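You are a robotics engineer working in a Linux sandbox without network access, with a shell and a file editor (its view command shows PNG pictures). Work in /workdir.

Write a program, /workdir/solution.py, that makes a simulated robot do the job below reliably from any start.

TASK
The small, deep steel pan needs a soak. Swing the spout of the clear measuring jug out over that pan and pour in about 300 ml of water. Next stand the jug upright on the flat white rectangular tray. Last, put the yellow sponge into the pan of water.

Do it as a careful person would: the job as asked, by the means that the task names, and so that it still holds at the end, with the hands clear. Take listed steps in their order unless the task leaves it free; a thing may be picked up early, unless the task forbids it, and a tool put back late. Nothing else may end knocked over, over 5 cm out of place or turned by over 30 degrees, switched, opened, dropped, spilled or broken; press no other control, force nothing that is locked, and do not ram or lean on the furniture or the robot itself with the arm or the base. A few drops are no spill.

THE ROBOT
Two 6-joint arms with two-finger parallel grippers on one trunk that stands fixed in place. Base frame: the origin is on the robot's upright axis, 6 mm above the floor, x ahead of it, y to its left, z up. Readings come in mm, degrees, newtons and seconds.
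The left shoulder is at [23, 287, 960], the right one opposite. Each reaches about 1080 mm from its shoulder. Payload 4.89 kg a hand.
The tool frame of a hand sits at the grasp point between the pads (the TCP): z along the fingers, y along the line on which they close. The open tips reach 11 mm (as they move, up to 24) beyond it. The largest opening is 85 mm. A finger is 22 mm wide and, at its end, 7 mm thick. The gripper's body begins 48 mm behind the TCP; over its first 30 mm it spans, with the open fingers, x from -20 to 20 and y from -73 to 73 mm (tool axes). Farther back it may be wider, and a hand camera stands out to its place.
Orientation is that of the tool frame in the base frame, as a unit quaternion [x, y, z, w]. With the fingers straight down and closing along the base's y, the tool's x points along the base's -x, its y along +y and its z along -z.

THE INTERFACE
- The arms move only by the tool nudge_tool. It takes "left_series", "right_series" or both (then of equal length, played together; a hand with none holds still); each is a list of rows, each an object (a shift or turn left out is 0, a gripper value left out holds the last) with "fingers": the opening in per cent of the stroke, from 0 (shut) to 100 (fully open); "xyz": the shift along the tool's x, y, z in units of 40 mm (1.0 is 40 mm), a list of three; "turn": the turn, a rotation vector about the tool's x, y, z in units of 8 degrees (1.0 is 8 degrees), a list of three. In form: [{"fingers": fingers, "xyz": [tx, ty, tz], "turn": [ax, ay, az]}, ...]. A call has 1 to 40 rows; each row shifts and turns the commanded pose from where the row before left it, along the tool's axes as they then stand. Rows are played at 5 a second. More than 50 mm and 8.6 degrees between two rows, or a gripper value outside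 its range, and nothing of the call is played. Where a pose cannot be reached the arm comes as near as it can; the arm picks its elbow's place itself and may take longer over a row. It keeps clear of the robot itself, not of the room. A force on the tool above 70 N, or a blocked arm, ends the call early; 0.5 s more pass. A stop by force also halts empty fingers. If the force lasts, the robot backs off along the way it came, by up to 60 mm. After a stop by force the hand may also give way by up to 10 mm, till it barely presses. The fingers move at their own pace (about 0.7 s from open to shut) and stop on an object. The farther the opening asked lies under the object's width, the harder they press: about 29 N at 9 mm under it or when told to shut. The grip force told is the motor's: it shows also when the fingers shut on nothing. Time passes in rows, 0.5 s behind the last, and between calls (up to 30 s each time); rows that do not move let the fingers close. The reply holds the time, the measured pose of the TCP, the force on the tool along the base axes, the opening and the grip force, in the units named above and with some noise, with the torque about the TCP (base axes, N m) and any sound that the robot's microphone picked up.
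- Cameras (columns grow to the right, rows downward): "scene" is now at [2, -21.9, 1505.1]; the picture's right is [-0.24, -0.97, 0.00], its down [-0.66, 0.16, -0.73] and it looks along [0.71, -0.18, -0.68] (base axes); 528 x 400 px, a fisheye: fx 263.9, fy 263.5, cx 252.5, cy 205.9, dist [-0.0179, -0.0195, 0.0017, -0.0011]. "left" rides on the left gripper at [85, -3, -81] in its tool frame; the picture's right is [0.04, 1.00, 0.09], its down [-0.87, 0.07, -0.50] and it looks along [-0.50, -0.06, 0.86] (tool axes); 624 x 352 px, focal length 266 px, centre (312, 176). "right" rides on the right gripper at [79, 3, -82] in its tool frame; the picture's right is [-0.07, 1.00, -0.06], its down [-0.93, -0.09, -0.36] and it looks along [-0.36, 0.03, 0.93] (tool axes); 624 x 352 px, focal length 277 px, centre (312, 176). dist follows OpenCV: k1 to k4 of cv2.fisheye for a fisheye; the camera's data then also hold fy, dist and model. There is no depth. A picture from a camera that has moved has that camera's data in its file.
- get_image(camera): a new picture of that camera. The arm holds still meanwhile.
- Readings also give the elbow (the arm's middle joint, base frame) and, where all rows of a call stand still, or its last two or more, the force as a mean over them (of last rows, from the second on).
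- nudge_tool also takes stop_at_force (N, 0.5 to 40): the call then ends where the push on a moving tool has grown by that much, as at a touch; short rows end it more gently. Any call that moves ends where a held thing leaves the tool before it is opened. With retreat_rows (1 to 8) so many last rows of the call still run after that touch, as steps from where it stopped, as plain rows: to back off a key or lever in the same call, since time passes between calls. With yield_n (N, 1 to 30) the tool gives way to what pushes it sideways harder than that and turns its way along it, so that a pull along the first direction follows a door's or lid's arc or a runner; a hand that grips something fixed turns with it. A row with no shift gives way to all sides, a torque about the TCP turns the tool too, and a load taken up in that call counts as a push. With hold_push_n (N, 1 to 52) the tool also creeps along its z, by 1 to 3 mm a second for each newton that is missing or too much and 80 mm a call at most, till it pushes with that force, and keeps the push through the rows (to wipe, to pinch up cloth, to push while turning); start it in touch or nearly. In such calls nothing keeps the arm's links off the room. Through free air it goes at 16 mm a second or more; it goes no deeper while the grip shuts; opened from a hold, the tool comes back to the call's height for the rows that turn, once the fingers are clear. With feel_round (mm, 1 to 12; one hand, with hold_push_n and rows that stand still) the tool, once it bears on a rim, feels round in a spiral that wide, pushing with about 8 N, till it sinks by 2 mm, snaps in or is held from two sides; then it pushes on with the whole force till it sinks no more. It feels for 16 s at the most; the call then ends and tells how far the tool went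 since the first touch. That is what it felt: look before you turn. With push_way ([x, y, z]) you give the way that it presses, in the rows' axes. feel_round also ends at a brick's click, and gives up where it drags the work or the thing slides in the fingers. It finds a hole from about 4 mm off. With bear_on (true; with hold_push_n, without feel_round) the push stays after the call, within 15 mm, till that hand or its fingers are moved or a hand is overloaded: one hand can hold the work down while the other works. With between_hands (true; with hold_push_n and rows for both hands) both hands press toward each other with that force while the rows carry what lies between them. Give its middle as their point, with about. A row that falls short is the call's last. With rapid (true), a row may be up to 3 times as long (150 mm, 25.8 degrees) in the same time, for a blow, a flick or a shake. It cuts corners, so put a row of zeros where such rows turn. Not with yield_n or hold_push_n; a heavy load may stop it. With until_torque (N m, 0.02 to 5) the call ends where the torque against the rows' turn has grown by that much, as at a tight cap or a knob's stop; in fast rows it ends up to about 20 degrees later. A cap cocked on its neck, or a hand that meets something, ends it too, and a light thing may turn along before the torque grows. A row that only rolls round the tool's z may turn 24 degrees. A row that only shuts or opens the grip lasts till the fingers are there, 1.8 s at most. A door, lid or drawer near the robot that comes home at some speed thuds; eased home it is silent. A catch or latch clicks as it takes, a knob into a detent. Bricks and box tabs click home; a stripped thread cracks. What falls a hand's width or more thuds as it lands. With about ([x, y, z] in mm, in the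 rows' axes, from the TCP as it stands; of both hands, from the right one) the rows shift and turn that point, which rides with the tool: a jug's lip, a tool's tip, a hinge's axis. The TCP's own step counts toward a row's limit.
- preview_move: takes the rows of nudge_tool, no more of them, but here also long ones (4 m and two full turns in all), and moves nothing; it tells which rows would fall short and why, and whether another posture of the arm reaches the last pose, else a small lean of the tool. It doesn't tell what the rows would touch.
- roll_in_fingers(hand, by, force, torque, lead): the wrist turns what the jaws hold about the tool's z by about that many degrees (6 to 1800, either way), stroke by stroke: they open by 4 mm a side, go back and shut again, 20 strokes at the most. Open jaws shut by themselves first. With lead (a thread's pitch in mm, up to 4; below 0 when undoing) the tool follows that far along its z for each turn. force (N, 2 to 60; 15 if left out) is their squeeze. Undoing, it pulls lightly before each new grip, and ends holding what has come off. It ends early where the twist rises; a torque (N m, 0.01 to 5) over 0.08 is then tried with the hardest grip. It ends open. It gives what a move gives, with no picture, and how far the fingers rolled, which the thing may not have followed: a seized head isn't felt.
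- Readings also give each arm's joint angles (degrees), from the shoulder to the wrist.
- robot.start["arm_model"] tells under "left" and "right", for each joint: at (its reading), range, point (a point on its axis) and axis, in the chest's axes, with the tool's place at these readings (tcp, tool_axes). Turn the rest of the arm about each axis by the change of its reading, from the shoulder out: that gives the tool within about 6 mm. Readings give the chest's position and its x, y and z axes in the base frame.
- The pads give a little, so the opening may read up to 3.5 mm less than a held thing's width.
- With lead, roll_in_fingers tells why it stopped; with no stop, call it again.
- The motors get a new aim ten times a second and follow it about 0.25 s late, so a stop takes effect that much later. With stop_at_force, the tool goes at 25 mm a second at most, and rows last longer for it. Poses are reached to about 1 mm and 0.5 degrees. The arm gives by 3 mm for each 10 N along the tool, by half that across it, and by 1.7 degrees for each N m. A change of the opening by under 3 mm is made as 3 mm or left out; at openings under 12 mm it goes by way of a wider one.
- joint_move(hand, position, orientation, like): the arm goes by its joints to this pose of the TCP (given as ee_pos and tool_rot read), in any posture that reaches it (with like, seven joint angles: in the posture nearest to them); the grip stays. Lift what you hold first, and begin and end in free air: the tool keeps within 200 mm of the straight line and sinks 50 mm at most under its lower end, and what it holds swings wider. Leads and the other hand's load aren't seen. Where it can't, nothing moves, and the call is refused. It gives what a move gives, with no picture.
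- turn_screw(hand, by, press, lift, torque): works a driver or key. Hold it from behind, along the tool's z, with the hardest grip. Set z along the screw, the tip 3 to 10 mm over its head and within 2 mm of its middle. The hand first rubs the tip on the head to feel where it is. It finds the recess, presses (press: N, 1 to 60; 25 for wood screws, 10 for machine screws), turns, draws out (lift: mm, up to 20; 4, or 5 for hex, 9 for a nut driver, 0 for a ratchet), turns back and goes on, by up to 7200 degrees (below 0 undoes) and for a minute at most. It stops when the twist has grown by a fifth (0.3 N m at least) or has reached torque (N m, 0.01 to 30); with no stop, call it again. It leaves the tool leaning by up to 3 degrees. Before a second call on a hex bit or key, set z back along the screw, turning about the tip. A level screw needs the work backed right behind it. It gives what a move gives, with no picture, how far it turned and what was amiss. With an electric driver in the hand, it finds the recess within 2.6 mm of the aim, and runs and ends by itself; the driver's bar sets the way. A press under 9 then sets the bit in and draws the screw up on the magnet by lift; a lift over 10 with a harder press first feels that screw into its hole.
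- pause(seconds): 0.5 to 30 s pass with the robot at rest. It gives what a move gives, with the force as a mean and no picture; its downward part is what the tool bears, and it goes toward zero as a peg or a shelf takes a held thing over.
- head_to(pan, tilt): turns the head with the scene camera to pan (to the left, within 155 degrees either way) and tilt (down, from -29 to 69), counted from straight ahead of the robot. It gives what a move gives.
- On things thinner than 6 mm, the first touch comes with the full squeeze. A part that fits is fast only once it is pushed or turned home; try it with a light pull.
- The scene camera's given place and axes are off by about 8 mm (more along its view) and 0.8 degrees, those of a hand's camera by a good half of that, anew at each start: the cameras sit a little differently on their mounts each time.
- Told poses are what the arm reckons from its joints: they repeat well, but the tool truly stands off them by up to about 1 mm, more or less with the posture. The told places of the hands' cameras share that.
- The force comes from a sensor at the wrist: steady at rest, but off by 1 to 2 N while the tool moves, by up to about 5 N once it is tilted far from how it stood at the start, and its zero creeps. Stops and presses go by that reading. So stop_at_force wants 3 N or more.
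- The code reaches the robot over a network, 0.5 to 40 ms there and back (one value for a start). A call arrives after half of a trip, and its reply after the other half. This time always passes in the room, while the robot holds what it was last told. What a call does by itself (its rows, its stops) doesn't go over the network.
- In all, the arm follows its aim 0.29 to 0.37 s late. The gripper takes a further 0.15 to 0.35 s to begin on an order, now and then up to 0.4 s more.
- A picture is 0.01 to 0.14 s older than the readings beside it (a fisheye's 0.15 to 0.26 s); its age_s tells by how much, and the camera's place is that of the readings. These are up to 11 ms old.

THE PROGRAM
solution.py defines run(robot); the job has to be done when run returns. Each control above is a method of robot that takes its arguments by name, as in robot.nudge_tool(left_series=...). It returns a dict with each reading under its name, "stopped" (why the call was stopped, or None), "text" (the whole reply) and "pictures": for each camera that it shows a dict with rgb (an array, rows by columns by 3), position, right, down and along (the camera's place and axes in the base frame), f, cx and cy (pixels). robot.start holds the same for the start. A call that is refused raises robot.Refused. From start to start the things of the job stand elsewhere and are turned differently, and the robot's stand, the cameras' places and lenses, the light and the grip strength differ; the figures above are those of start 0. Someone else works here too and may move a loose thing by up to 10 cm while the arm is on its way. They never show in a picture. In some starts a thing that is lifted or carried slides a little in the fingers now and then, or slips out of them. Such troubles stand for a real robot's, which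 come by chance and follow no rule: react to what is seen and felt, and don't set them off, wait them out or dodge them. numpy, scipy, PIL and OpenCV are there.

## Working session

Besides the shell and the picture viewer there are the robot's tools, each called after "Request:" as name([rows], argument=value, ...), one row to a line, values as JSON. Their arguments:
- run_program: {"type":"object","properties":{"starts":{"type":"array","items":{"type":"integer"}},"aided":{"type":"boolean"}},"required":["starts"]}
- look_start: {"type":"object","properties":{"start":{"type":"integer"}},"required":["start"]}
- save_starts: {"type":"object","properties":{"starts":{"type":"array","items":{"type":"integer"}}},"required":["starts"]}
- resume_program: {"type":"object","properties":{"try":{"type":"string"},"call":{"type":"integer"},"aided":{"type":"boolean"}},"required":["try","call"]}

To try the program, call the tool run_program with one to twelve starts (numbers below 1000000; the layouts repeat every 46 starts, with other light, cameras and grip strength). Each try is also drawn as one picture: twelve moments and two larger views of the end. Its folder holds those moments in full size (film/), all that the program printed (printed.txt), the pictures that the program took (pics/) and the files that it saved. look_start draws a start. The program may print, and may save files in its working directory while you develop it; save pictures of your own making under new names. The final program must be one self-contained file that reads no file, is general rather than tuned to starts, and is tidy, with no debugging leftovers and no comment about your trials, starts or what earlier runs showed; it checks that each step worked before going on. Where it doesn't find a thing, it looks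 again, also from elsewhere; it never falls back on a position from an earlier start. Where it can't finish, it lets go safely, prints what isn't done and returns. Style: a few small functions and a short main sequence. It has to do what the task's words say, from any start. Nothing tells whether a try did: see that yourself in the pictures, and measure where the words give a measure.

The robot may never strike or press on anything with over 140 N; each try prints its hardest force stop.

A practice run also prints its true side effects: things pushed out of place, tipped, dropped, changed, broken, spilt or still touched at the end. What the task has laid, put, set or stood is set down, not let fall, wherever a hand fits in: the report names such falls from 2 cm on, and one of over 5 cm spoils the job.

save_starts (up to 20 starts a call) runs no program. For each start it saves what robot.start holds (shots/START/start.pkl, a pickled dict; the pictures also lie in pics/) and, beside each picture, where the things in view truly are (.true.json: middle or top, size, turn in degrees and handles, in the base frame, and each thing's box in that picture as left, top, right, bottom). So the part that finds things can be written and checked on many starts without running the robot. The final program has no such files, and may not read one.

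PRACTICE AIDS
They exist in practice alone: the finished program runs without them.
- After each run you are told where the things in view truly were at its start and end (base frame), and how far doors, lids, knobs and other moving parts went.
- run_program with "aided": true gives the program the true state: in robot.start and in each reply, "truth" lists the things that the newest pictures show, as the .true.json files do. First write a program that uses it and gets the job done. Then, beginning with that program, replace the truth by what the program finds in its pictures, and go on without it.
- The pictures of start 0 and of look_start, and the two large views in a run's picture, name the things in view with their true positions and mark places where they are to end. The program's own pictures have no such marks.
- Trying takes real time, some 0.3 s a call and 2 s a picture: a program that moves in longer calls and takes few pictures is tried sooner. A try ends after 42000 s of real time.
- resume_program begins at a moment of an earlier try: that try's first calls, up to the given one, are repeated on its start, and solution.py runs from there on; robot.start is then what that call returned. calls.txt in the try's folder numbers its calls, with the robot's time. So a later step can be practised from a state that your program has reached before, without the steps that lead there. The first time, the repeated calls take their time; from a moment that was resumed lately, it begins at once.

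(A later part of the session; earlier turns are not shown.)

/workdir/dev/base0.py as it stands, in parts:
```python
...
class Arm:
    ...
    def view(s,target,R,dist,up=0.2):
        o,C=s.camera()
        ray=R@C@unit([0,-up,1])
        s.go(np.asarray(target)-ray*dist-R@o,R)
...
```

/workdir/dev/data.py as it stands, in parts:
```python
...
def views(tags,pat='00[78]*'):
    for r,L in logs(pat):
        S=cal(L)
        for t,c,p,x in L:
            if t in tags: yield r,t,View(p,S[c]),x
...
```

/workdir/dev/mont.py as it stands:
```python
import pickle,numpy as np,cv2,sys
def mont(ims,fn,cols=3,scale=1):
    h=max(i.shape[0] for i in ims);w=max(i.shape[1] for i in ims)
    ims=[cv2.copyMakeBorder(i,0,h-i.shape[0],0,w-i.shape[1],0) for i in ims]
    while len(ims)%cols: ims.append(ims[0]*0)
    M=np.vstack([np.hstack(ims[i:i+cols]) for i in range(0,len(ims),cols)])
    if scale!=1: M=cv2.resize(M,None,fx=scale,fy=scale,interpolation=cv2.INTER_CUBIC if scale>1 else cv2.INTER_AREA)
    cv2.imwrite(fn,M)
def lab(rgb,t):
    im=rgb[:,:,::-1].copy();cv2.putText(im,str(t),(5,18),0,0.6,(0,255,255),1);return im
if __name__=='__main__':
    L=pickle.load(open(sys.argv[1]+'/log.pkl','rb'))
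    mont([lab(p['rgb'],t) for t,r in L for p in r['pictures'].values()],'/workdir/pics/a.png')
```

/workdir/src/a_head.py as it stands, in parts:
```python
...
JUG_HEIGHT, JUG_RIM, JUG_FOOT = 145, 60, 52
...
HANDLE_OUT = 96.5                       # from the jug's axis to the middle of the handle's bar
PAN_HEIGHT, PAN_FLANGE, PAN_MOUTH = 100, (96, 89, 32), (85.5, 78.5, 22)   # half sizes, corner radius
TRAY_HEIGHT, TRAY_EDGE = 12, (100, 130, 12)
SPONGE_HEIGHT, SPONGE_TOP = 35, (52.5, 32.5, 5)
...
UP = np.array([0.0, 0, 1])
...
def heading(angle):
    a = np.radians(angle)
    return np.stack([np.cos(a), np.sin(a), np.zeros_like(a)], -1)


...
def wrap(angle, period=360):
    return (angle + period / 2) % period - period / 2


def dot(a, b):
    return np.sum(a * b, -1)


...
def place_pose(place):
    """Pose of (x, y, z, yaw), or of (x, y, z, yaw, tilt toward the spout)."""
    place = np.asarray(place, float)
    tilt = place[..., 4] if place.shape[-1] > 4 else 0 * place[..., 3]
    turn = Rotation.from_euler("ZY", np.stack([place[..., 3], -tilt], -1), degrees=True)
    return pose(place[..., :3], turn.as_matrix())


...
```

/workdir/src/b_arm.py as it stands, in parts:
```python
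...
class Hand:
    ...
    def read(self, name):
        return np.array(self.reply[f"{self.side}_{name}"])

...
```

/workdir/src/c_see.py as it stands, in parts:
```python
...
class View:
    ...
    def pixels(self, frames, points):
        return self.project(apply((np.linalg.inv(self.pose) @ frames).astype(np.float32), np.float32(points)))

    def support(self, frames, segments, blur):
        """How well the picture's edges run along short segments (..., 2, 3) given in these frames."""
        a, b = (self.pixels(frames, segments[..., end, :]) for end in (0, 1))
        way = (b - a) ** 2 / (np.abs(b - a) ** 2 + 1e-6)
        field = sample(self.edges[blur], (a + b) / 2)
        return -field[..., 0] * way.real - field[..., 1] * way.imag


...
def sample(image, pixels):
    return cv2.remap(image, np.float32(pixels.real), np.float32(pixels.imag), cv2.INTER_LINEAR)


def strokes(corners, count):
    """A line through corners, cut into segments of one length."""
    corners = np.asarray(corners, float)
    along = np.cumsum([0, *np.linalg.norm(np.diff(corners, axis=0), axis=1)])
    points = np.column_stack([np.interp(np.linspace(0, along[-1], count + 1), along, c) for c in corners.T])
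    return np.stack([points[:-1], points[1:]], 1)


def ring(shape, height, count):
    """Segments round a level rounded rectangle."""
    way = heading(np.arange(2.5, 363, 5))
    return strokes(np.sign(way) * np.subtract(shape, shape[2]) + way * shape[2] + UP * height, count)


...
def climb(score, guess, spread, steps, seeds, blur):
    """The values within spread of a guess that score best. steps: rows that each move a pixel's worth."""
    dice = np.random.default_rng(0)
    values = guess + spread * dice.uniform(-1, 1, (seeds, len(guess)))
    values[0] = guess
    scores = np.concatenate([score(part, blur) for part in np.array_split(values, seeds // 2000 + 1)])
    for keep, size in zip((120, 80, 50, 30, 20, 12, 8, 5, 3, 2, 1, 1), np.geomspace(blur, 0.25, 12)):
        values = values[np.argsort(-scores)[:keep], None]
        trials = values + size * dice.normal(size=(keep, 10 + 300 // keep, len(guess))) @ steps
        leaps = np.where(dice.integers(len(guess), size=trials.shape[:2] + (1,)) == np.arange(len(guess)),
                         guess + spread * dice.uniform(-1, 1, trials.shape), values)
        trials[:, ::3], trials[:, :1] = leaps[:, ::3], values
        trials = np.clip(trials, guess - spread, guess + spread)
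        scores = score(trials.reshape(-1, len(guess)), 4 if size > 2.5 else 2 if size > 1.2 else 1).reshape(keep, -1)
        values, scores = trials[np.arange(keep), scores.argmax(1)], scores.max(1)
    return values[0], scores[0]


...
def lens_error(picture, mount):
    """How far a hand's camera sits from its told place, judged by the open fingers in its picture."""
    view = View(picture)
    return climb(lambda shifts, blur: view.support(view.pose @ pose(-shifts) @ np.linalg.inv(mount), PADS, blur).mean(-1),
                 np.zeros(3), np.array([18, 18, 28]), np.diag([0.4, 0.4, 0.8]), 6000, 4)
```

View /workdir/pics/a.png

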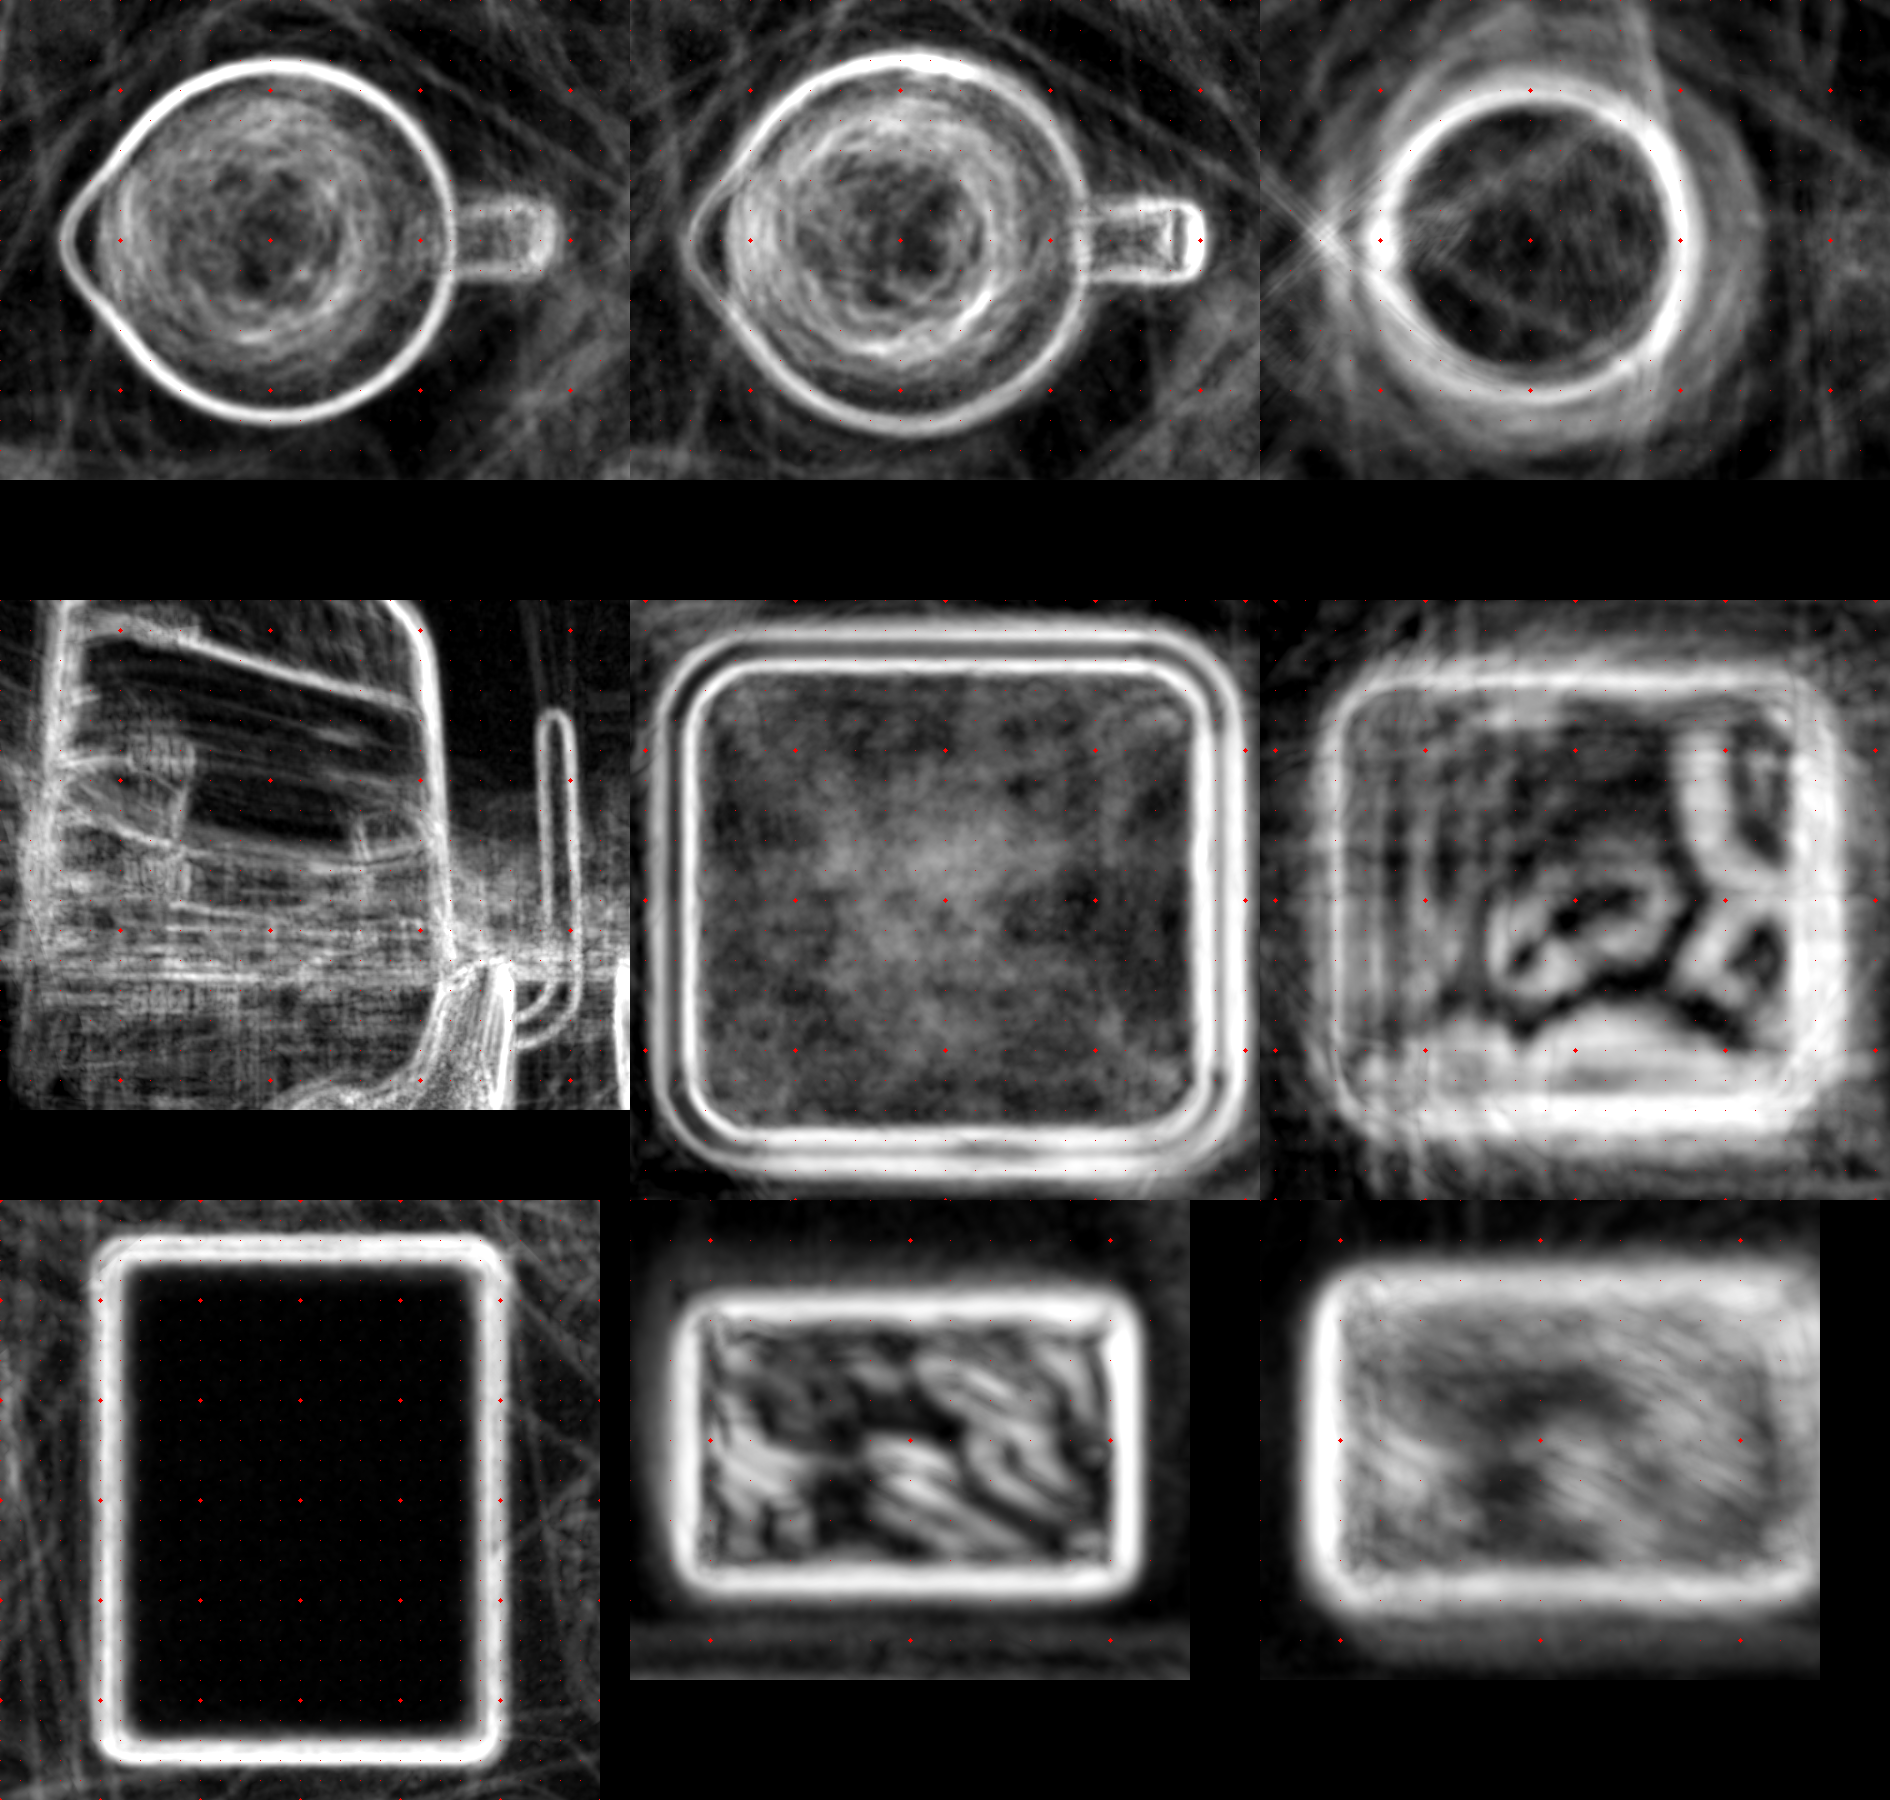

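```bash
cd /workdir; python3 - <<'E'
s=open('src/c_see.py').read()
s=s.replace('''        way = (b - a) ** 2 / (np.abs(b - a) ** 2 + 1e-6)
        field = sample(self.edges[blur], (a + b) / 2)
        return -field[..., 0] * way.real - field[..., 1] * way.imag
''','''        length = np.abs(b - a) + 1e-6
        way, weight = ((b - a) / length) ** 2, np.minimum(length, np.median(length, -1, keepdims=True))
        field = sample(self.edges[blur], (a + b) / 2)
        return np.average(-field[..., 0] * way.real - field[..., 1] * way.imag, -1, weight)

    def contrast(self, frames, shape, height):
        """By how much a level face is lighter, redder and yellower than most of what is round it."""
        inner, outer = (sample(self.colour, self.pixels(frames, ring(np.add(shape, grown), height, 12)[:, 0]))
                        for grown in (-14, 25))
        return np.quantile(inner, 0.3, axis=1) - np.quantile(outer, 0.7, axis=1)
''')
s=s.replace("PADS, blur).mean(-1)","PADS, blur)")
s+='''def eye_in(frames, view):
    return np.einsum("nji,nj->ni", frames[:, :3, :3], view.pose[:3, 3] - frames[:, :3, 3])[:, None, None]


def near_side(segments, eye):
    """A ring's segments, with those that face away from the eye shrunk to nothing."""
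    outward = np.cross(segments[:, 1:] - segments[:, :1], UP)
    return np.where(dot(eye - segments[:, :1], outward)[..., None] > 0, segments, segments[:, :1])


def flanks(middle, thick, wide, eye):
    """The two sides, as the eye sees them, of an oval tube along segments in the x-z plane."""
    across = np.cross(middle[:, 1:] - middle[:, :1], [0, 1, 0])
    across /= np.linalg.norm(across, axis=-1, keepdims=True)
    seen = dot(eye - middle, across) / thick + 1j * eye[..., 1] / wide
    sides = [(1 + sign * np.sqrt(np.maximum(np.abs(seen) ** 2 - 1, 0))) * seen / np.maximum(np.abs(seen), 1) ** 2
             for sign in (1j, -1j)]
    return [middle + (thick * side.real)[..., None] * across + (wide * side.imag)[..., None] * [0, 1, 0]
            for side in sides]


def joined(count, *parts):
    return np.concatenate([np.broadcast_to(part, (count, *part.shape[-3:])) for part in parts], 1, dtype=np.float32)


def jug_radius(height):
    return JUG_FOOT + (JUG_RIM - JUG_FOOT) * height / JUG_HEIGHT


def jug_match(view, places, blur):
    """Support for jugs at (x, y, z, yaw, water level)."""
    frames, level = place_pose(places[:, :4]), places[:, 4, None, None, None]
    eye, circle, angle = eye_in(frames, view), ring((1, 1, 1), 0, 24), np.arange(0.0, 361, 5)
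    rim = heading(angle) * (JUG_RIM - 1.3 + 9.8 * np.exp(-((angle - 180) / 17) ** 2))[:, None]
    axis = strokes([UP * 5, UP * 135], 10)
    handle = strokes([[62, 0, 134], [84, 0, 134], [93, 0, 130], [97, 0, 120], [95, 0, 30]], 14)
    return view.support(frames, joined(
        len(places), strokes(rim + UP * JUG_HEIGHT, 40), circle * (JUG_FOOT - 1) + UP,
        circle * (jug_radius(level) - 2) + UP * level, *flanks(handle, 5, 11.5, eye),
        *flanks(axis, *[jug_radius(axis[..., 2]) - 1] * 2, eye)), blur)


def pan_match(view, places, blur):
    frames = place_pose(places)
    foot = near_side(ring(PAN_FOOT, 2, 24), eye_in(frames, view))
    return view.support(frames, joined(
        len(places), ring(PAN_FLANGE, PAN_HEIGHT, 40), ring(PAN_MOUTH, PAN_HEIGHT, 40), foot), blur)


def tray_match(view, places, blur):
    frames = place_pose(places)
    lighter = view.contrast(frames, TRAY_EDGE, TRAY_HEIGHT)[:, 0]
    return view.support(frames, ring(TRAY_EDGE, TRAY_HEIGHT, 60), blur) * np.clip(0.7 + lighter, 0, 1)


def sponge_match(view, places, blur):
    frames = place_pose(places)
    foot = near_side(ring(SPONGE_TOP, 2, 30), eye_in(frames, view))
    yellower = view.contrast(frames, SPONGE_TOP, SPONGE_HEIGHT)[:, 2]
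    edges = view.support(frames, joined(len(places), ring(SPONGE_TOP, SPONGE_HEIGHT - 1, 30), foot), blur)
    return (0.3 + 0.7 * edges) * np.clip(yellower / 0.25, 0, 1)


MATCH = {"jug": jug_match, "pan": pan_match, "tray": tray_match, "sponge": sponge_match}


def locate(view, name, guess, reach, rise=0, turn=180):
    """The thing's best place within reach, rise and turn of a guess, and how well it matches."""
    ray = guess[:3] - view.pose[:3, 3]
    pixel = np.linalg.norm(ray) / view.picture["f"]
    steps = np.diag([1, 1, 1, 0.8, 1.0])[:len(guess), :len(guess)] * pixel
    steps[2, :3] = ray / ray[2] * pixel * min(rise / 10, 1.5)
    middle = np.array([*guess[:4], JUG_HEIGHT / 3])[:len(guess)]
    spread = np.array([reach, reach, rise, turn, JUG_HEIGHT / 3 - 8])[:len(guess)]
    seeds = int(np.clip((reach / pixel) ** 2, 3000, 40000))
    return climb(lambda places, blur: MATCH[name](view, places, blur), middle, spread, steps, seeds, 4 if pixel < 2 else 2)


'''
open('src/c_see.py','w').write(s)
s=open('src/a_head.py').read()
s=s.replace('''PAN_HEIGHT, PAN_FLANGE, PAN_MOUTH = 100, (96, 89, 32), (85.5, 78.5, 22)   # half sizes, corner radius
TRAY_HEIGHT, TRAY_EDGE = 12, (100, 130, 12)''','''PAN_HEIGHT, PAN_FLANGE = 100, (96, 89, 30)          # half length, half width, corner radius
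PAN_MOUTH, PAN_FOOT = (85.5, 78.5, 20), (80, 73, 18)
TRAY_HEIGHT, TRAY_EDGE = 12, (98, 128, 12)''')
open('src/a_head.py','w').write(s)
E
cd dev; cat >> data.py <<'E'
PER={'jug':360,'pan':180,'tray':180,'sponge':180}
def err(n,p,T): e=p[:4]-T[:4];e[3]=wrap(e[3],PER[n]);return e
def five(n,T): return np.array([*T,50]) if n=='jug' else np.array(T)
def draw(v,n,p,t,im=None,k=1):
    im=lab(cv2.resize(v.picture['rgb'],None,fx=k,fy=k,interpolation=cv2.INTER_CUBIC),t) if im is None else im
    class W:
        pose=v.pose;contrast=v.contrast
        def support(s,F,S,b):
            for q in v.pixels(F,S.mean(-2)).ravel(): cv2.circle(im,(int(np.clip((q.real+.5)*k,-9,9999)),int(np.clip((q.imag+.5)*k,-9,9999))),1,(0,0,255),-1)
            return 0
    MATCH[n](W(),p[None],1);return im
E
cat > t6.py <<'E'
from data import *
rng=np.random.default_rng(1);E={}
for r,t,v,x in views(('jugtop','jugtop2','pan','tray','sponge','pan2','pan3')):
    n=t.replace('top','').strip('23');T=x['T'][n];g=five(n,T+[*rng.uniform(-90,90,2),rng.uniform(-15,15),rng.uniform(0,360)]);t0=time.time()
    p,s=locate(v,n,g,130,25);e=err(n,p,T);E.setdefault(t,[]).append([*e,s*100,time.time()-t0])
    if n=='jug' or np.abs(e).max()>6: print(r,t,e,p[4:],round(s,2))
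for t,e in E.items(): print(t,np.mean(e,0),np.std(e,0),np.min(e,0)[4])
E
python3 t6.py
```

```text
007_start0 jugtop [ 1.8  2.4 -1.8  0.9] [63.6] 0.65
007_start0 jugtop [ 1.8  2.1 -2.   0.8] [65.1] 0.68
007_start0 jugtop2 [0.2 2.4 5.4 0.2] [9.5] 0.63
007_start0 sponge [-5.  -2.8 12.   0.6] [] 0.91
007_start20 jugtop [-0.7 -1.3  0.5 -0.4] [8.2] 0.51
007_start20 jugtop [-1.3 -1.1  0.9  0.6] [56.7] 0.35
007_start20 jugtop2 [   0.7   -3.     2.6 -132.9] [8.2] 0.39
007_start20 sponge [-4.4  1.7 15.3  0.3] [] 0.89
007_start22 jugtop [-0.9  0.5  0.6  0.2] [50.6] 0.71
007_start22 jugtop [-2.3 -0.4  2.3 -0.3] [51.6] 0.56
007_start22 jugtop2 [-0.8 -2.1  3.2 -0.3] [8.] 0.54
007_start22 sponge [-4.5  0.3 14.2 -0.2] [] 0.91
008_start1 jugtop [-0.9  2.8 -0.4 -0.8] [13.1] 0.47
008_start1 tray [  1.7   3.5 -16.2  -0.4] [] 0.58
008_start1 jugtop [ 1.9  3.5 -0.4  0.6] [58.7] 0.59
008_start1 jugtop2 [1.4 4.6 4.8 0.1] [11.1] 0.62
008_start1 sponge [-4.   4.7 15.4  0.7] [] 0.94
008_start11 jugtop [1.3 1.2 3.8 0.8] [9.1] 0.6
008_start11 jugtop [2.2 0.9 0.8 0.8] [47.3] 0.61
008_start11 jugtop2 [  1.1   4.3  -6.7 120.9] [17.2] 0.48
008_start11 sponge [-2.9  3.2 16.4 -0.9] [] 0.91
008_start13 jugtop [ 0.3 -1.7 -4.  -0.6] [10.3] 0.53
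008_start13 jugtop [ 0.3 -1.9  0.1 -1.2] [8.] 0.5
008_start13 jugtop2 [  2.3   2.    6.4 147.6] [24.5] 0.47
008_start13 sponge [-0.8 -0.  11.6 -0.3] [] 0.9
008_start14 jugtop [ 2.8  2.5 -0.1 -0.3] [54.1] 0.66
008_start14 jugtop [ 3.2  2.5  1.2 -0.3] [53.] 0.65
008_start14 jugtop2 [ -1.2   4.4   2.2 142.8] [14.] 0.54
008_start14 sponge [-5.4  5.7 14.7 -1.2] [] 0.93
008_start16 jugtop [ 0.3 -1.   1.5 -0.2] [62.] 0.65
008_start16 jugtop [-0.6 -2.3 -0.4 -0.9] [64.9] 0.41
008_start16 jugtop2 [-3.2  0.9  5.8  1. ] [30.7] 0.37
008_start16 sponge [-6.8 -3.9 15.3 -1.3] [] 0.84
008_start21 jugtop [ 1.   0.6 -1.4  0.3] [61.] 0.59
008_start21 jugtop [ 0.9 -0.3  0.7  0.6] [61.6] 0.51
008_start21 jugtop2 [0.2 0.7 5.4 0. ] [9.4] 0.64
008_start21 sponge [-3.5  5.3 14.  -0.1] [] 0.93
008_start27 jugtop [ 3.5  1.3 -2.7  0.4] [65.8] 0.56
008_start27 jugtop [ 3.7 -1.9  0.7 -0.6] [66.3] 0.39
008_start27 jugtop2 [-0.1  0.2  6.3 64.1] [11.3] 0.55
008_start27 sponge [-4.2  1.3 15.4 -0.5] [] 0.9
008_start3 jugtop [ 1.9  0.1  1.5 -0.7] [63.1] 0.61
008_start3 tray [ 4.1 -1.8 -6.3 -0.3] [] 0.74
008_start3 jugtop [ 3.1  0.3  0.8 -0.5] [62.4] 0.61
008_start3 jugtop2 [ -0.    2.   13.5 145.7] [23.7] 0.51
008_start3 sponge [-2.4  0.8 14.1  0.4] [] 0.96
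008_start33 jugtop [-0.9  2.2  0.9 -0.1] [55.7] 0.61
008_start33 jugtop [-1.4  0.2  2.3  0.9] [58.3] 0.46
008_start33 jugtop2 [-0.4  0.5  4.1  1. ] [8.] 0.57
008_start33 sponge [-5.1  1.7 14.2  0.9] [] 0.91
008_start42 jugtop [ 1.1  1.8 -2.4 -0.1] [64.1] 0.53
008_start42 tray [-1.  -2.3  7.5  0.2] [] 0.75
008_start42 jugtop [-1.7 -2.6  1.5 -1.2] [64.8] 0.46
008_start42 jugtop2 [   0.3   -5.2    9.6 -104.3] [16.9] 0.5
008_start42 sponge [-5.1  1.8 15.9 -0.2] [] 0.92
008_start6 jugtop [ 1.4  1.1 -3.3 -0.1] [8.3] 0.52
008_start6 tray [ 1.3  5.1 -6.9  0.8] [] 0.49
008_start6 jugtop [ 1.1  1.  -2.8  0. ] [8.1] 0.52
008_start6 jugtop2 [-0.6 -0.3  4.9 -0.3] [8.] 0.57
008_start6 sponge [-4.5  0.7 14.9 -0.9] [] 0.92
008_start9 jugtop [ 3.3 -3.9  1.7  0.1] [57.8] 0.49
008_start9 jugtop [  4.3  -3.5  -1.5 -14.2] [59.5] 0.45
008_start9 jugtop2 [ 2.4 -0.   0.6 68.9] [21.2] 0.45
008_start9 sponge [-5.7 -5.6 11.7  0.3] [] 0.85
jugtop [ 1.   0.2 -0.1 -0.5 54.8  0.2] [1.8 1.9 1.8 2.6 8.8 0. ] 35.36825942993164
pan [-0.5  0.2  1.1  0.1 78.7  0.1] [1.2 1.8 1.2 0.5 4.3 0. ] 71.16239929199219
jugtop2 [ 0.2  0.8  4.5 30.3 52.3  0.2] [ 1.4  2.7  4.2 82.3  7.8  0. ] 37.34172058105469
pan2 [-0.1  0.4  0.8  0.  77.1  0.1] [1.2 1.8 1.1 0.6 4.2 0. ] 68.9475326538086
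sponge [-4.3  1.  14.3 -0.2 90.7  0.1] [1.4 3.1 1.4 0.7 3.  0. ] 83.65025329589844
pan3 [-0.3  0.5  1.1 -0.1 77.5  0.1] [1.3 1.6 1.4 0.7 4.1 0. ] 69.69840240478516
tray [ 2.1 -0.4 -2.   0.1 62.6  0.1] [2.2 2.8 6.3 0.6 9.6 0. ] 49.15920639038086
```

```bash
cd /workdir/dev; cat > t7.py <<'E'
from data import *
rng=np.random.default_rng(1);ims=[]
for r,t,v,x in views(('jugtop','jugtop2')):
    n='jug';T=x['T'][n];g=five(n,T+[*rng.uniform(-90,90,2),rng.uniform(-15,15),rng.uniform(0,360)]);t0=time.time()
    p,s=locate(v,n,g,130,25);e=err(n,p,T);p2,s2=locate(v,n,five(n,T),6,6,4)
    if abs(e[3])>5 or s<.42: ims.append(lab(v.picture['rgb'],f'{r} {t} {s:.2f} {s2:.2f}'))
mont(ims[:12],'../pics/a.png')
E
python3 t7.py
```

```text
(no output)
```

View /workdir/pics/a.png

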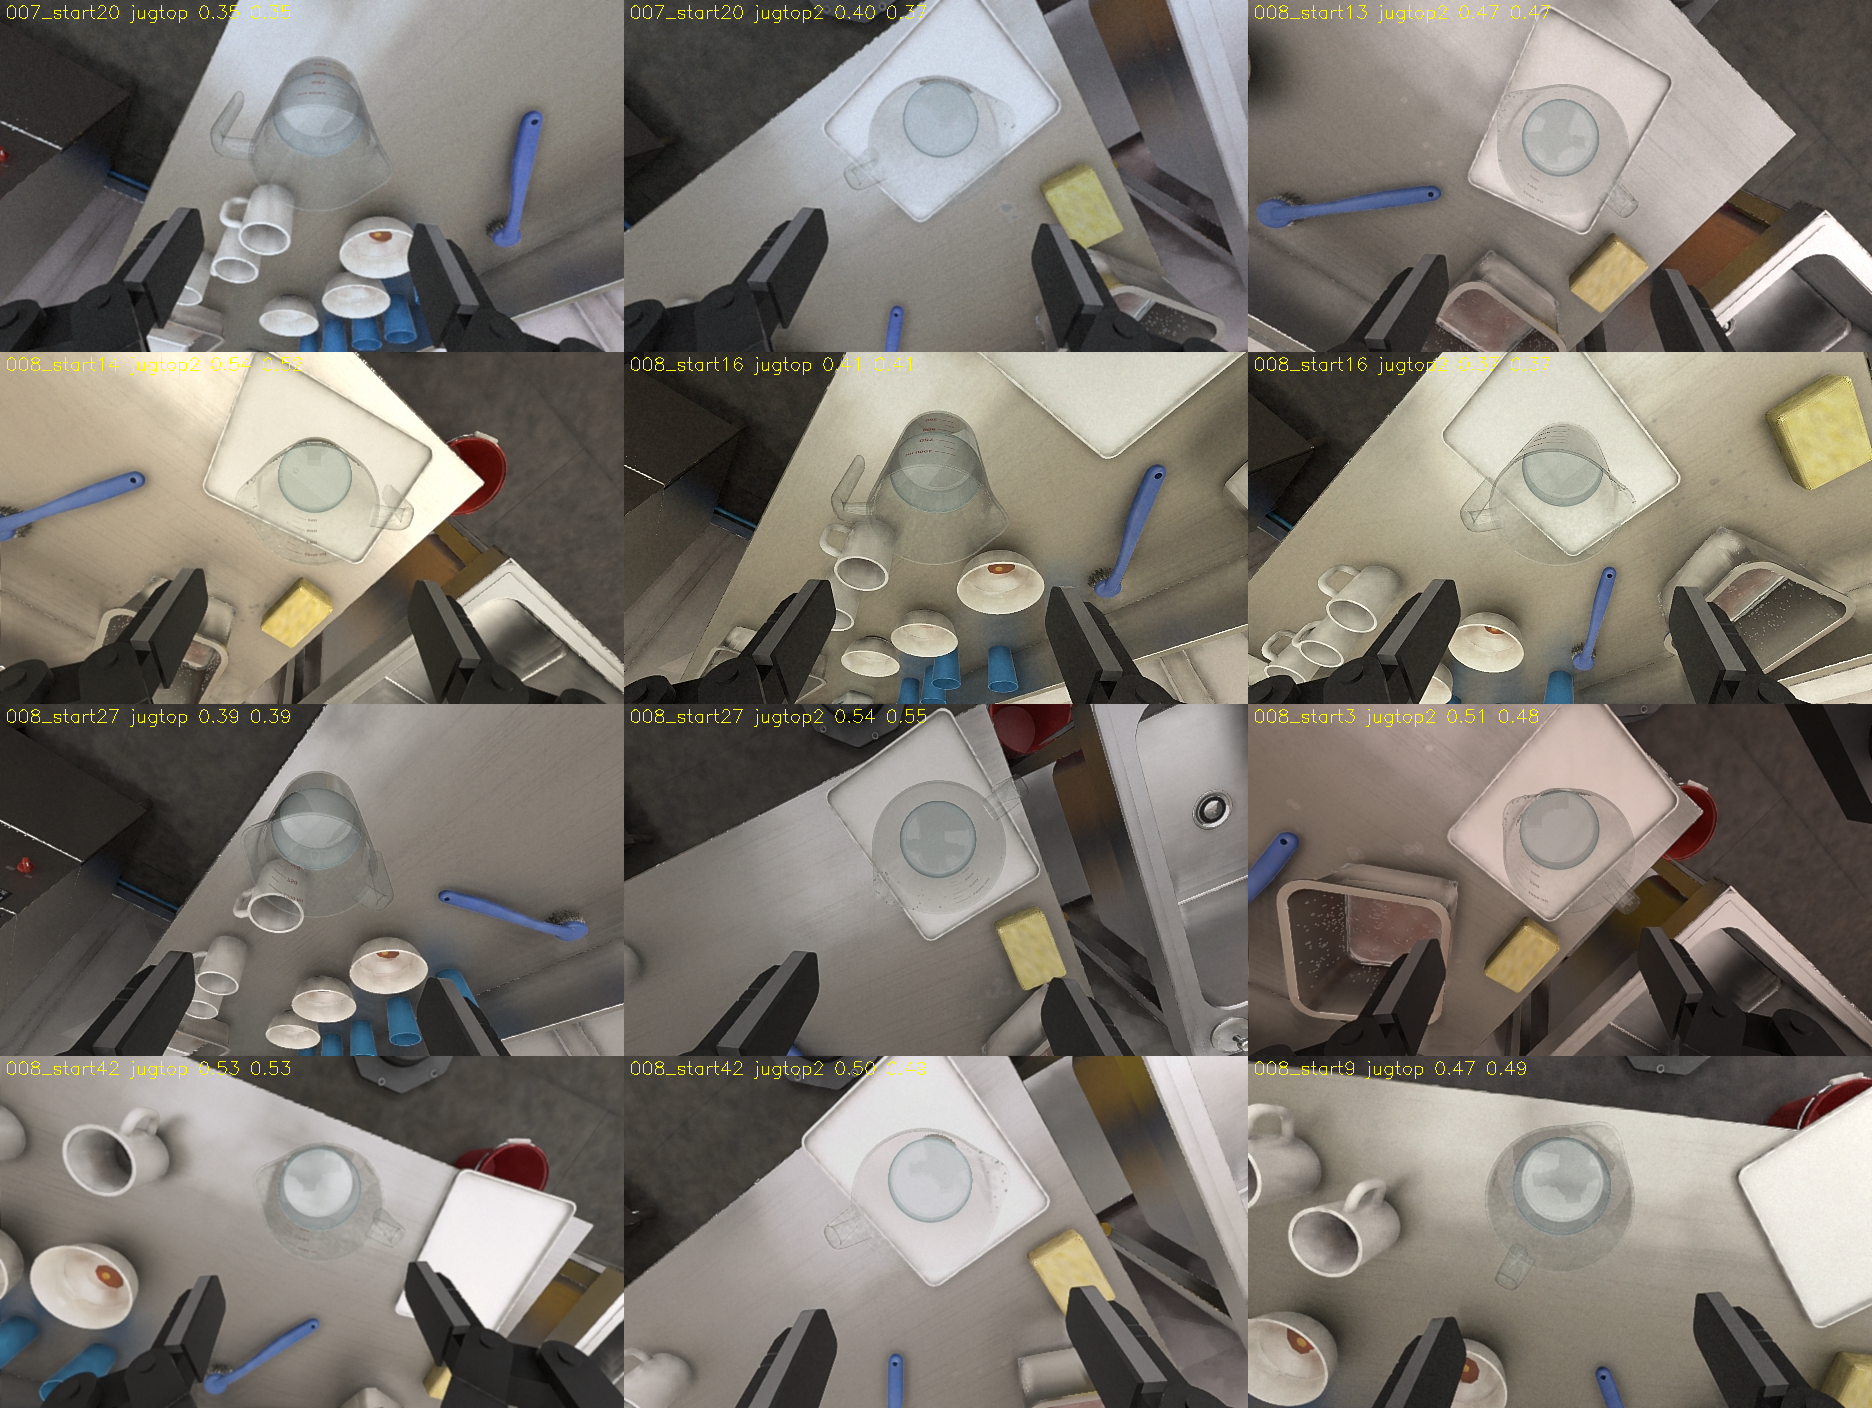

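```bash
cd /workdir; python3 - <<'E'
s=open('src/c_see.py').read()
a=s.index('    handle = strokes(');b=s.index('def pan_match')
s=s[:a]+'''    body = joined(len(places), strokes(rim + UP * JUG_HEIGHT, 40), circle * (JUG_FOOT - 1) + UP,
                  circle * (jug_radius(level) - 2) + UP * level,
                  *flanks(axis, *[jug_radius(axis[..., 2]) - 1] * 2, eye))
    bar = strokes([[62, 0, 134], [84, 0, 134], [93, 0, 130], [97, 0, 120], [95, 0, 30]], 18)
    handle = joined(len(places), *flanks(bar, 5, 11.5, eye), strokes([[102, -9, 120], [102, 9, 120]], 3),
                    strokes(rim[31:42] + UP * JUG_HEIGHT, 8))
    return 0.7 * view.support(frames, body, blur) + 0.3 * view.support(frames, handle, blur)


'''+s[b:]
a=s.index('def locate')
s=s[:a]+'''def locate(views, name, guess, spread):
    """The thing's best place within spread of a guess, and how well it matches the views."""
    ray = guess[:3] - views[0].pose[:3, 3]
    pixel = np.linalg.norm(ray) / views[0].picture["f"]
    steps = np.eye(len(guess)) * pixel
    steps[2, :3] = ray / np.linalg.norm(ray) * 2 * pixel * (spread[2] > 0)
    return climb(lambda places, blur: np.mean([MATCH[name](view, places, blur) for view in views], 0),
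                 guess, np.array(spread[:len(guess)]), steps,
                 int(np.clip(3 * (spread[0] / pixel) ** 2, 3000, 80000)), 4 if pixel < 2 else 2)


'''
s=s.replace("zip((120, 80, 50, 30, 20, 12, 8, 5, 3, 2, 1, 1), np.geomspace(blur, 0.25, 12))","zip(np.geomspace(300, 1, 20).astype(int), np.geomspace(blur, 0.2, 20))").replace("10 + 300 // keep","10 + 600 // keep")
open('src/c_see.py','w').write(s)
E
cd dev; cat > t6.py <<'E'
from data import *
rng=np.random.default_rng(1);E={};ims=[]
for r,t,v,x in views(('jugtop','jugtop2','pre','back','hover')):
    n='jug';T=x['T'][n];t0=time.time()
    lv=(20,16) if t in('jugtop2','back') else (65,30)
    if 'top' in t: g=[*(T+[*rng.uniform(-90,90,2),rng.uniform(-15,15),rng.uniform(0,360)]),lv[0]];sp=[130,130,25,180,lv[1]]
    else: g=[*(T+[*rng.uniform(-8,8,2),rng.uniform(-2,2),rng.uniform(-3,3)]),lv[0]];sp=[15,15,5,10,lv[1]]
    p,s=locate([v],n,np.array(g),sp);e=err(n,p,T);E.setdefault(t,[]).append([*e,s*100,time.time()-t0])
    print(r,t,e,p[4:],(p[4]+e[2]).round(1),round(s,2),'handle',(np.linalg.inv(place_pose(T))@place_pose(p[:4])@[96.5,0,0,1])[:3]-[96.5,0,0])
    if t in('pre','back'): ims.append(draw(v,n,p,r+t))
for t,e in E.items(): print(t,np.mean(e,0),np.std(e,0),np.min(e,0)[4])
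mont(ims[:12],'../pics/a.png');mont(ims[12:24],'../pics/b.png')
E
python3 t6.py | grep -v ' hover'
```

```text
007_start0 jugtop [ 1.8  2.4 -2.5  0.8] [63.6] 61.1 0.61 handle [ 2.9  0.6 -2.5]
007_start0 jugtop [ 1.6  2.  -2.2  0.5] [65.1] 62.8 0.64 handle [ 2.5  0.3 -2.2]
007_start0 pre [ 5.3 -3.1  1.4 -5.8] [63.6] 65.0 0.38 handle [ -1.1 -15.9   1.4]
007_start0 back [ 6.1  2.1  1.5 -6.2] [24.7] 26.1 0.39 handle [ -0.1 -16.9   1.5]
007_start0 jugtop2 [ 0.3  2.   5.1 -0. ] [6.4] 11.5 0.55 handle [ 1.8 -0.9  5.1]
007_start20 jugtop [ 0.1 -1.1 -1.3 -0.7] [55.3] 54.0 0.48 handle [ 1.1 -1.4 -1.3]
007_start20 pre [ 0.8 -0.4  5.2  7.1] [53.5] 58.6 0.24 handle [-0.1 12.6  5.2]
007_start20 back [1.6 0.1 2.  2.4] [4.] 6.0 0.25 handle [-1.5  4.9  2. ]
007_start20 jugtop [-0.3 -1.7 -0.3 -0.6] [56.4] 56.2 0.35 handle [ 1.1  0.3 -0.3]
007_start20 pre [ 1.4 -3.8  0.5  3.7] [55.3] 55.9 0.22 handle [ 0.8 10.1  0.5]
007_start20 back [ 2.7 -1.8 -0.2 -3.5] [13.2] 13.0 0.23 handle [ 1.5 -3.1 -0.2]
007_start20 jugtop2 [   1.1   -2.8    3.6 -134.4] [5.2] 8.8 0.34 handle [-161.2  -67.8    3.6]
007_start22 jugtop [-0.6  0.5  0.1  0.1] [50.] 50.1 0.7 handle [ 0.7 -0.2  0.1]
007_start22 jugtop [-1.5 -0.6  0.8 -0.2] [51.3] 52.0 0.56 handle [1.4 0.5 0.8]
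007_start22 pre [-1.1 -1.9  0.1  2.2] [54.6] 54.7 0.34 handle [0.8 5.7 0.1]
007_start22 back [ 5.6 -2.7  0.9  9.4] [11.9] 12.8 0.32 handle [-0.3 21.9  0.9]
007_start22 jugtop2 [-1.  -1.6  2.8  0.2] [4.1] 6.9 0.49 handle [ 1.9 -0.1  2.8]
008_start1 jugtop [-0.6  3.3  2.4 -0.6] [57.6] 60.0 0.44 handle [ 3.3 -1.7  2.4]
008_start1 jugtop [ 2.   3.2 -0.7  0.5] [58.4] 57.8 0.56 handle [ 2.2 -2.2 -0.7]
008_start1 pre [ 4.5  3.6 -0.6 -2.2] [59.4] 58.8 0.39 handle [ 1.5 -9.3 -0.6]
008_start1 back [ 4.8 -2.1  0.1 -3.4] [21.7] 21.8 0.44 handle [  1.6 -10.7   0.1]
008_start1 jugtop2 [1.3 4.2 5.3 0.1] [6.9] 12.2 0.55 handle [3.9 2.2 5.3]
008_start11 jugtop [1.2 1.1 2.7 1.2] [47.] 49.7 0.55 handle [0.8 3.5 2.7]
008_start11 jugtop [1.2 1.  0.9 1.2] [47.5] 48.4 0.57 handle [0.8 3.3 0.9]
008_start11 pre [-2.7 -6.8  1.1 -1.7] [48.5] 49.6 0.4 handle [ -0.6 -10.1   1.1]
008_start11 back [ 5.9  1.4  1.1 -1.6] [15.9] 17.0 0.42 handle [-1.  -8.6  1.1]
008_start11 jugtop2 [ 0.9  3.4 -0.8  1.3] [13.2] 12.4 0.41 handle [ 2.8  0.2 -0.8]
008_start13 jugtop [ 0.3 -1.7 -2.7 -0.5] [63.] 60.3 0.49 handle [ 0.2  0.8 -2.7]
008_start13 jugtop [-0.2 -1.5 -2.3 -0.6] [63.4] 61.1 0.45 handle [ 0.6  0.3 -2.3]
008_start13 pre [ 0.  -1.1 -0.7 -0.4] [63.] 62.3 0.29 handle [ 0.3  0.4 -0.7]
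008_start13 back [-0.2  0.3 -1.6 -0.1] [32.6] 31.0 0.33 handle [ 0.1  0.2 -1.6]
008_start13 jugtop2 [  2.3   1.8  12.3 138.7] [19.9] 32.2 0.4 handle [-166.1   63.1   12.3]
008_start14 jugtop [ 2.2  2.3  2.2 -0.2] [52.4] 54.6 0.64 handle [2.7 1.3 2.2]
008_start14 jugtop [ 2.6  2.3  1.2 -0.3] [53.9] 55.1 0.63 handle [3.1 1.1 1.2]
008_start14 pre [ 2.3 -3.1  2.4 -6. ] [55.1] 57.6 0.36 handle [  0.8 -13.6   2.4]
008_start14 back [ 1.7  3.8  2.2 -7.9] [18.] 20.3 0.33 handle [  1.4 -16.6   2.2]
008_start14 jugtop2 [ -1.4   4.4   2.5 143.1] [13.4] 15.9 0.46 handle [-169.1   56.9    2.5]
008_start16 jugtop [ 0.8 -0.9  0.7  0. ] [62.1] 62.8 0.62 handle [-0.1  1.2  0.7]
008_start16 jugtop [-1.  -1.9  0.9 -0.3] [64.6] 65.5 0.41 handle [1.9 0.5 0.9]
008_start16 pre [ 0.8 -5.2  1.9  6. ] [63.3] 65.2 0.25 handle [ 1.8 14.9  1.9]
008_start16 back [ 3.3 -3.3  2.6 -3.5] [30.4] 33.0 0.31 handle [ 1.  -1.3  2.6]
008_start16 jugtop2 [-2.5  0.8  3.6  0.5] [32.2] 35.8 0.37 handle [ 0.6 -1.7  3.6]
008_start21 jugtop [ 1.3  0.8 -1.3  0.1] [60.9] 59.6 0.55 handle [-1.4  0.8 -1.3]
008_start21 jugtop [ 0.8 -0.3  0.4  0.7] [62.3] 62.7 0.49 handle [-0.2  2.1  0.4]
008_start21 pre [ 3.9 -1.1  1.1 -3.9] [60.4] 61.5 0.31 handle [-1.4 -2.7  1.1]
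008_start21 back [4.8 0.5 1.  4.7] [23.5] 24.5 0.37 handle [-2.2 12.3  1. ]
008_start21 jugtop2 [0.4 1.  5.3 0.4] [4.6] 9.9 0.57 handle [-1.1  0.8  5.3]
008_start27 jugtop [2.5 1.1 0.9 0.1] [62.6] 63.5 0.53 handle [2.7 0.9 0.9]
008_start27 jugtop [ 3.4 -1.8  0.5 -0.8] [67.3] 67.8 0.37 handle [ 3.  -3.6  0.5]
008_start27 pre [ 2.1 -6.   3.  -4.5] [62.9] 65.9 0.29 handle [  0.8 -13.9   3. ]
008_start27 back [ 4.7  1.5  2.  -4.3] [29.4] 31.4 0.32 handle [ -0.3 -12.2   2. ]
008_start27 jugtop2 [ 2.3 -0.1 23.4 50.2] [6.2] 29.6 0.46 handle [-35.5  72.   23.4]
008_start3 jugtop [ 2.   0.2  0.4 -0.4] [64.2] 64.6 0.57 handle [ 1.9 -0.3  0.4]
008_start3 jugtop [ 2.6  0.   0.8 -0.3] [63.] 63.7 0.56 handle [ 2.6 -0.3  0.8]
008_start3 pre [ 0.5 -2.8  1.2 -6.8] [63.6] 64.8 0.38 handle [  0.  -14.2   1.2]
008_start3 back [ 4.7  0.4 -0.1  0.1] [36.] 35.9 0.45 handle [ 0.2 -4.6 -0.1]
008_start3 jugtop2 [  -0.4    1.2   10.8 -155. ] [27.8] 38.6 0.43 handle [-182.7  -40.6   10.8]
008_start33 jugtop [-0.6  2.2  0.3 -0.2] [56.5] 56.9 0.58 handle [ 2.  -1.2  0.3]
008_start33 jugtop [-1.2 -0.2  2.1  1.1] [57.4] 59.5 0.46 handle [0.5 2.8 2.1]
008_start33 pre [4.9 3.1 2.5 0.8] [56.3] 58.8 0.32 handle [-0.7 -4.4  2.5]
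008_start33 back [6.2 0.9 2.  2.3] [15.8] 17.8 0.35 handle [-1.  -2.3  2. ]
008_start33 jugtop2 [-0.2  0.4  4.4  1.1] [4.3] 8.6 0.5 handle [0.4 1.9 4.4]
008_start42 jugtop [ 0.8  1.6 -2.3 -0.4] [64.5] 62.2 0.47 handle [ 1.7 -1.1 -2.3]
008_start42 pre [ 4.8 -0.5  0.8 -0.6] [64.4] 65.2 0.32 handle [ 0.2 -5.8  0.8]
008_start42 back [-0.6  5.2 -0.6 -0.5] [4.] 3.4 0.27 handle [ 0.4 -6.  -0.6]
008_start42 jugtop [-1.9 -2.6  1.4 -1.3] [65.] 66.4 0.44 handle [1.9 0.4 1.4]
008_start42 pre [-1.3 -5.2  3.2  1. ] [63.6] 66.8 0.22 handle [1.5 6.9 3.2]
008_start42 back [ 5.1 -3.   1.6  1.2] [28.1] 29.7 0.23 handle [1.4 7.6 1.6]
008_start42 jugtop2 [   0.4   -5.1    8.8 -103.9] [17.] 25.8 0.42 handle [-114.9  -91.9    8.8]
008_start6 jugtop [ 1.1  1.3 -3.1 -0. ] [50.8] 47.7 0.47 handle [ 0.5  1.6 -3.1]
008_start6 jugtop [ 0.9  1.2 -2.8  0. ] [50.2] 47.4 0.47 handle [ 0.4  1.5 -2.8]
008_start6 pre [-0.5  2.   3.3 -3.9] [51.2] 54.5 0.31 handle [-1.4 -5.   3.3]
008_start6 back [2.1 3.1 1.1 6.3] [18.] 19.1 0.29 handle [-1.6 14.1  1.1]
008_start6 jugtop2 [-1.   0.   4.2 -0.2] [6.2] 10.4 0.52 handle [-0.6 -1.   4.2]
008_start9 jugtop [ 2.5 -3.8  0.4  0.1] [59.5] 60.0 0.43 handle [ 4.1 -1.8  0.4]
008_start9 jugtop [ 3.2 -2.8 -1.8 -0.6] [61.1] 59.3 0.4 handle [ 4.1 -1.8 -1.8]
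008_start9 pre [-2.4 -3.1  0.5 -4.1] [61.3] 61.8 0.29 handle [ -0.7 -10.7   0.5]
008_start9 back [ 3.9  0.4  1.5 -6.1] [25.] 26.5 0.26 handle [ -1.1 -14.2   1.5]
008_start9 jugtop2 [ 2.9 -0.1 -2.2  1.6] [23.] 20.8 0.4 handle [-0.8 -0.1 -2.2]
jugtop [ 0.9  0.2 -0.1 -0.  51.7  0.7] [1.4 1.8 1.7 0.6 8.6 0.1] 35.39348602294922
hover [ 0.1  0.7  1.5 -0.3 29.1  0.4] [1.9 1.5 1.6 2.2 7.8 0. ] 15.867121696472168
pre [ 1.4 -2.1  1.6 -1.1 31.3  0.4] [2.5 2.9 1.5 4.  5.6 0. ] 22.261138916015625
back [ 3.7  0.4  1.  -0.6 32.7  0.4] [2.1 2.3 1.1 4.5 6.8 0. ] 22.857173919677734
jugtop2 [ 0.4  0.6  5.9 -3.7 45.8  0.7] [ 1.5  2.4  5.9 79.5  6.8  0. ] 33.72035598754883
```

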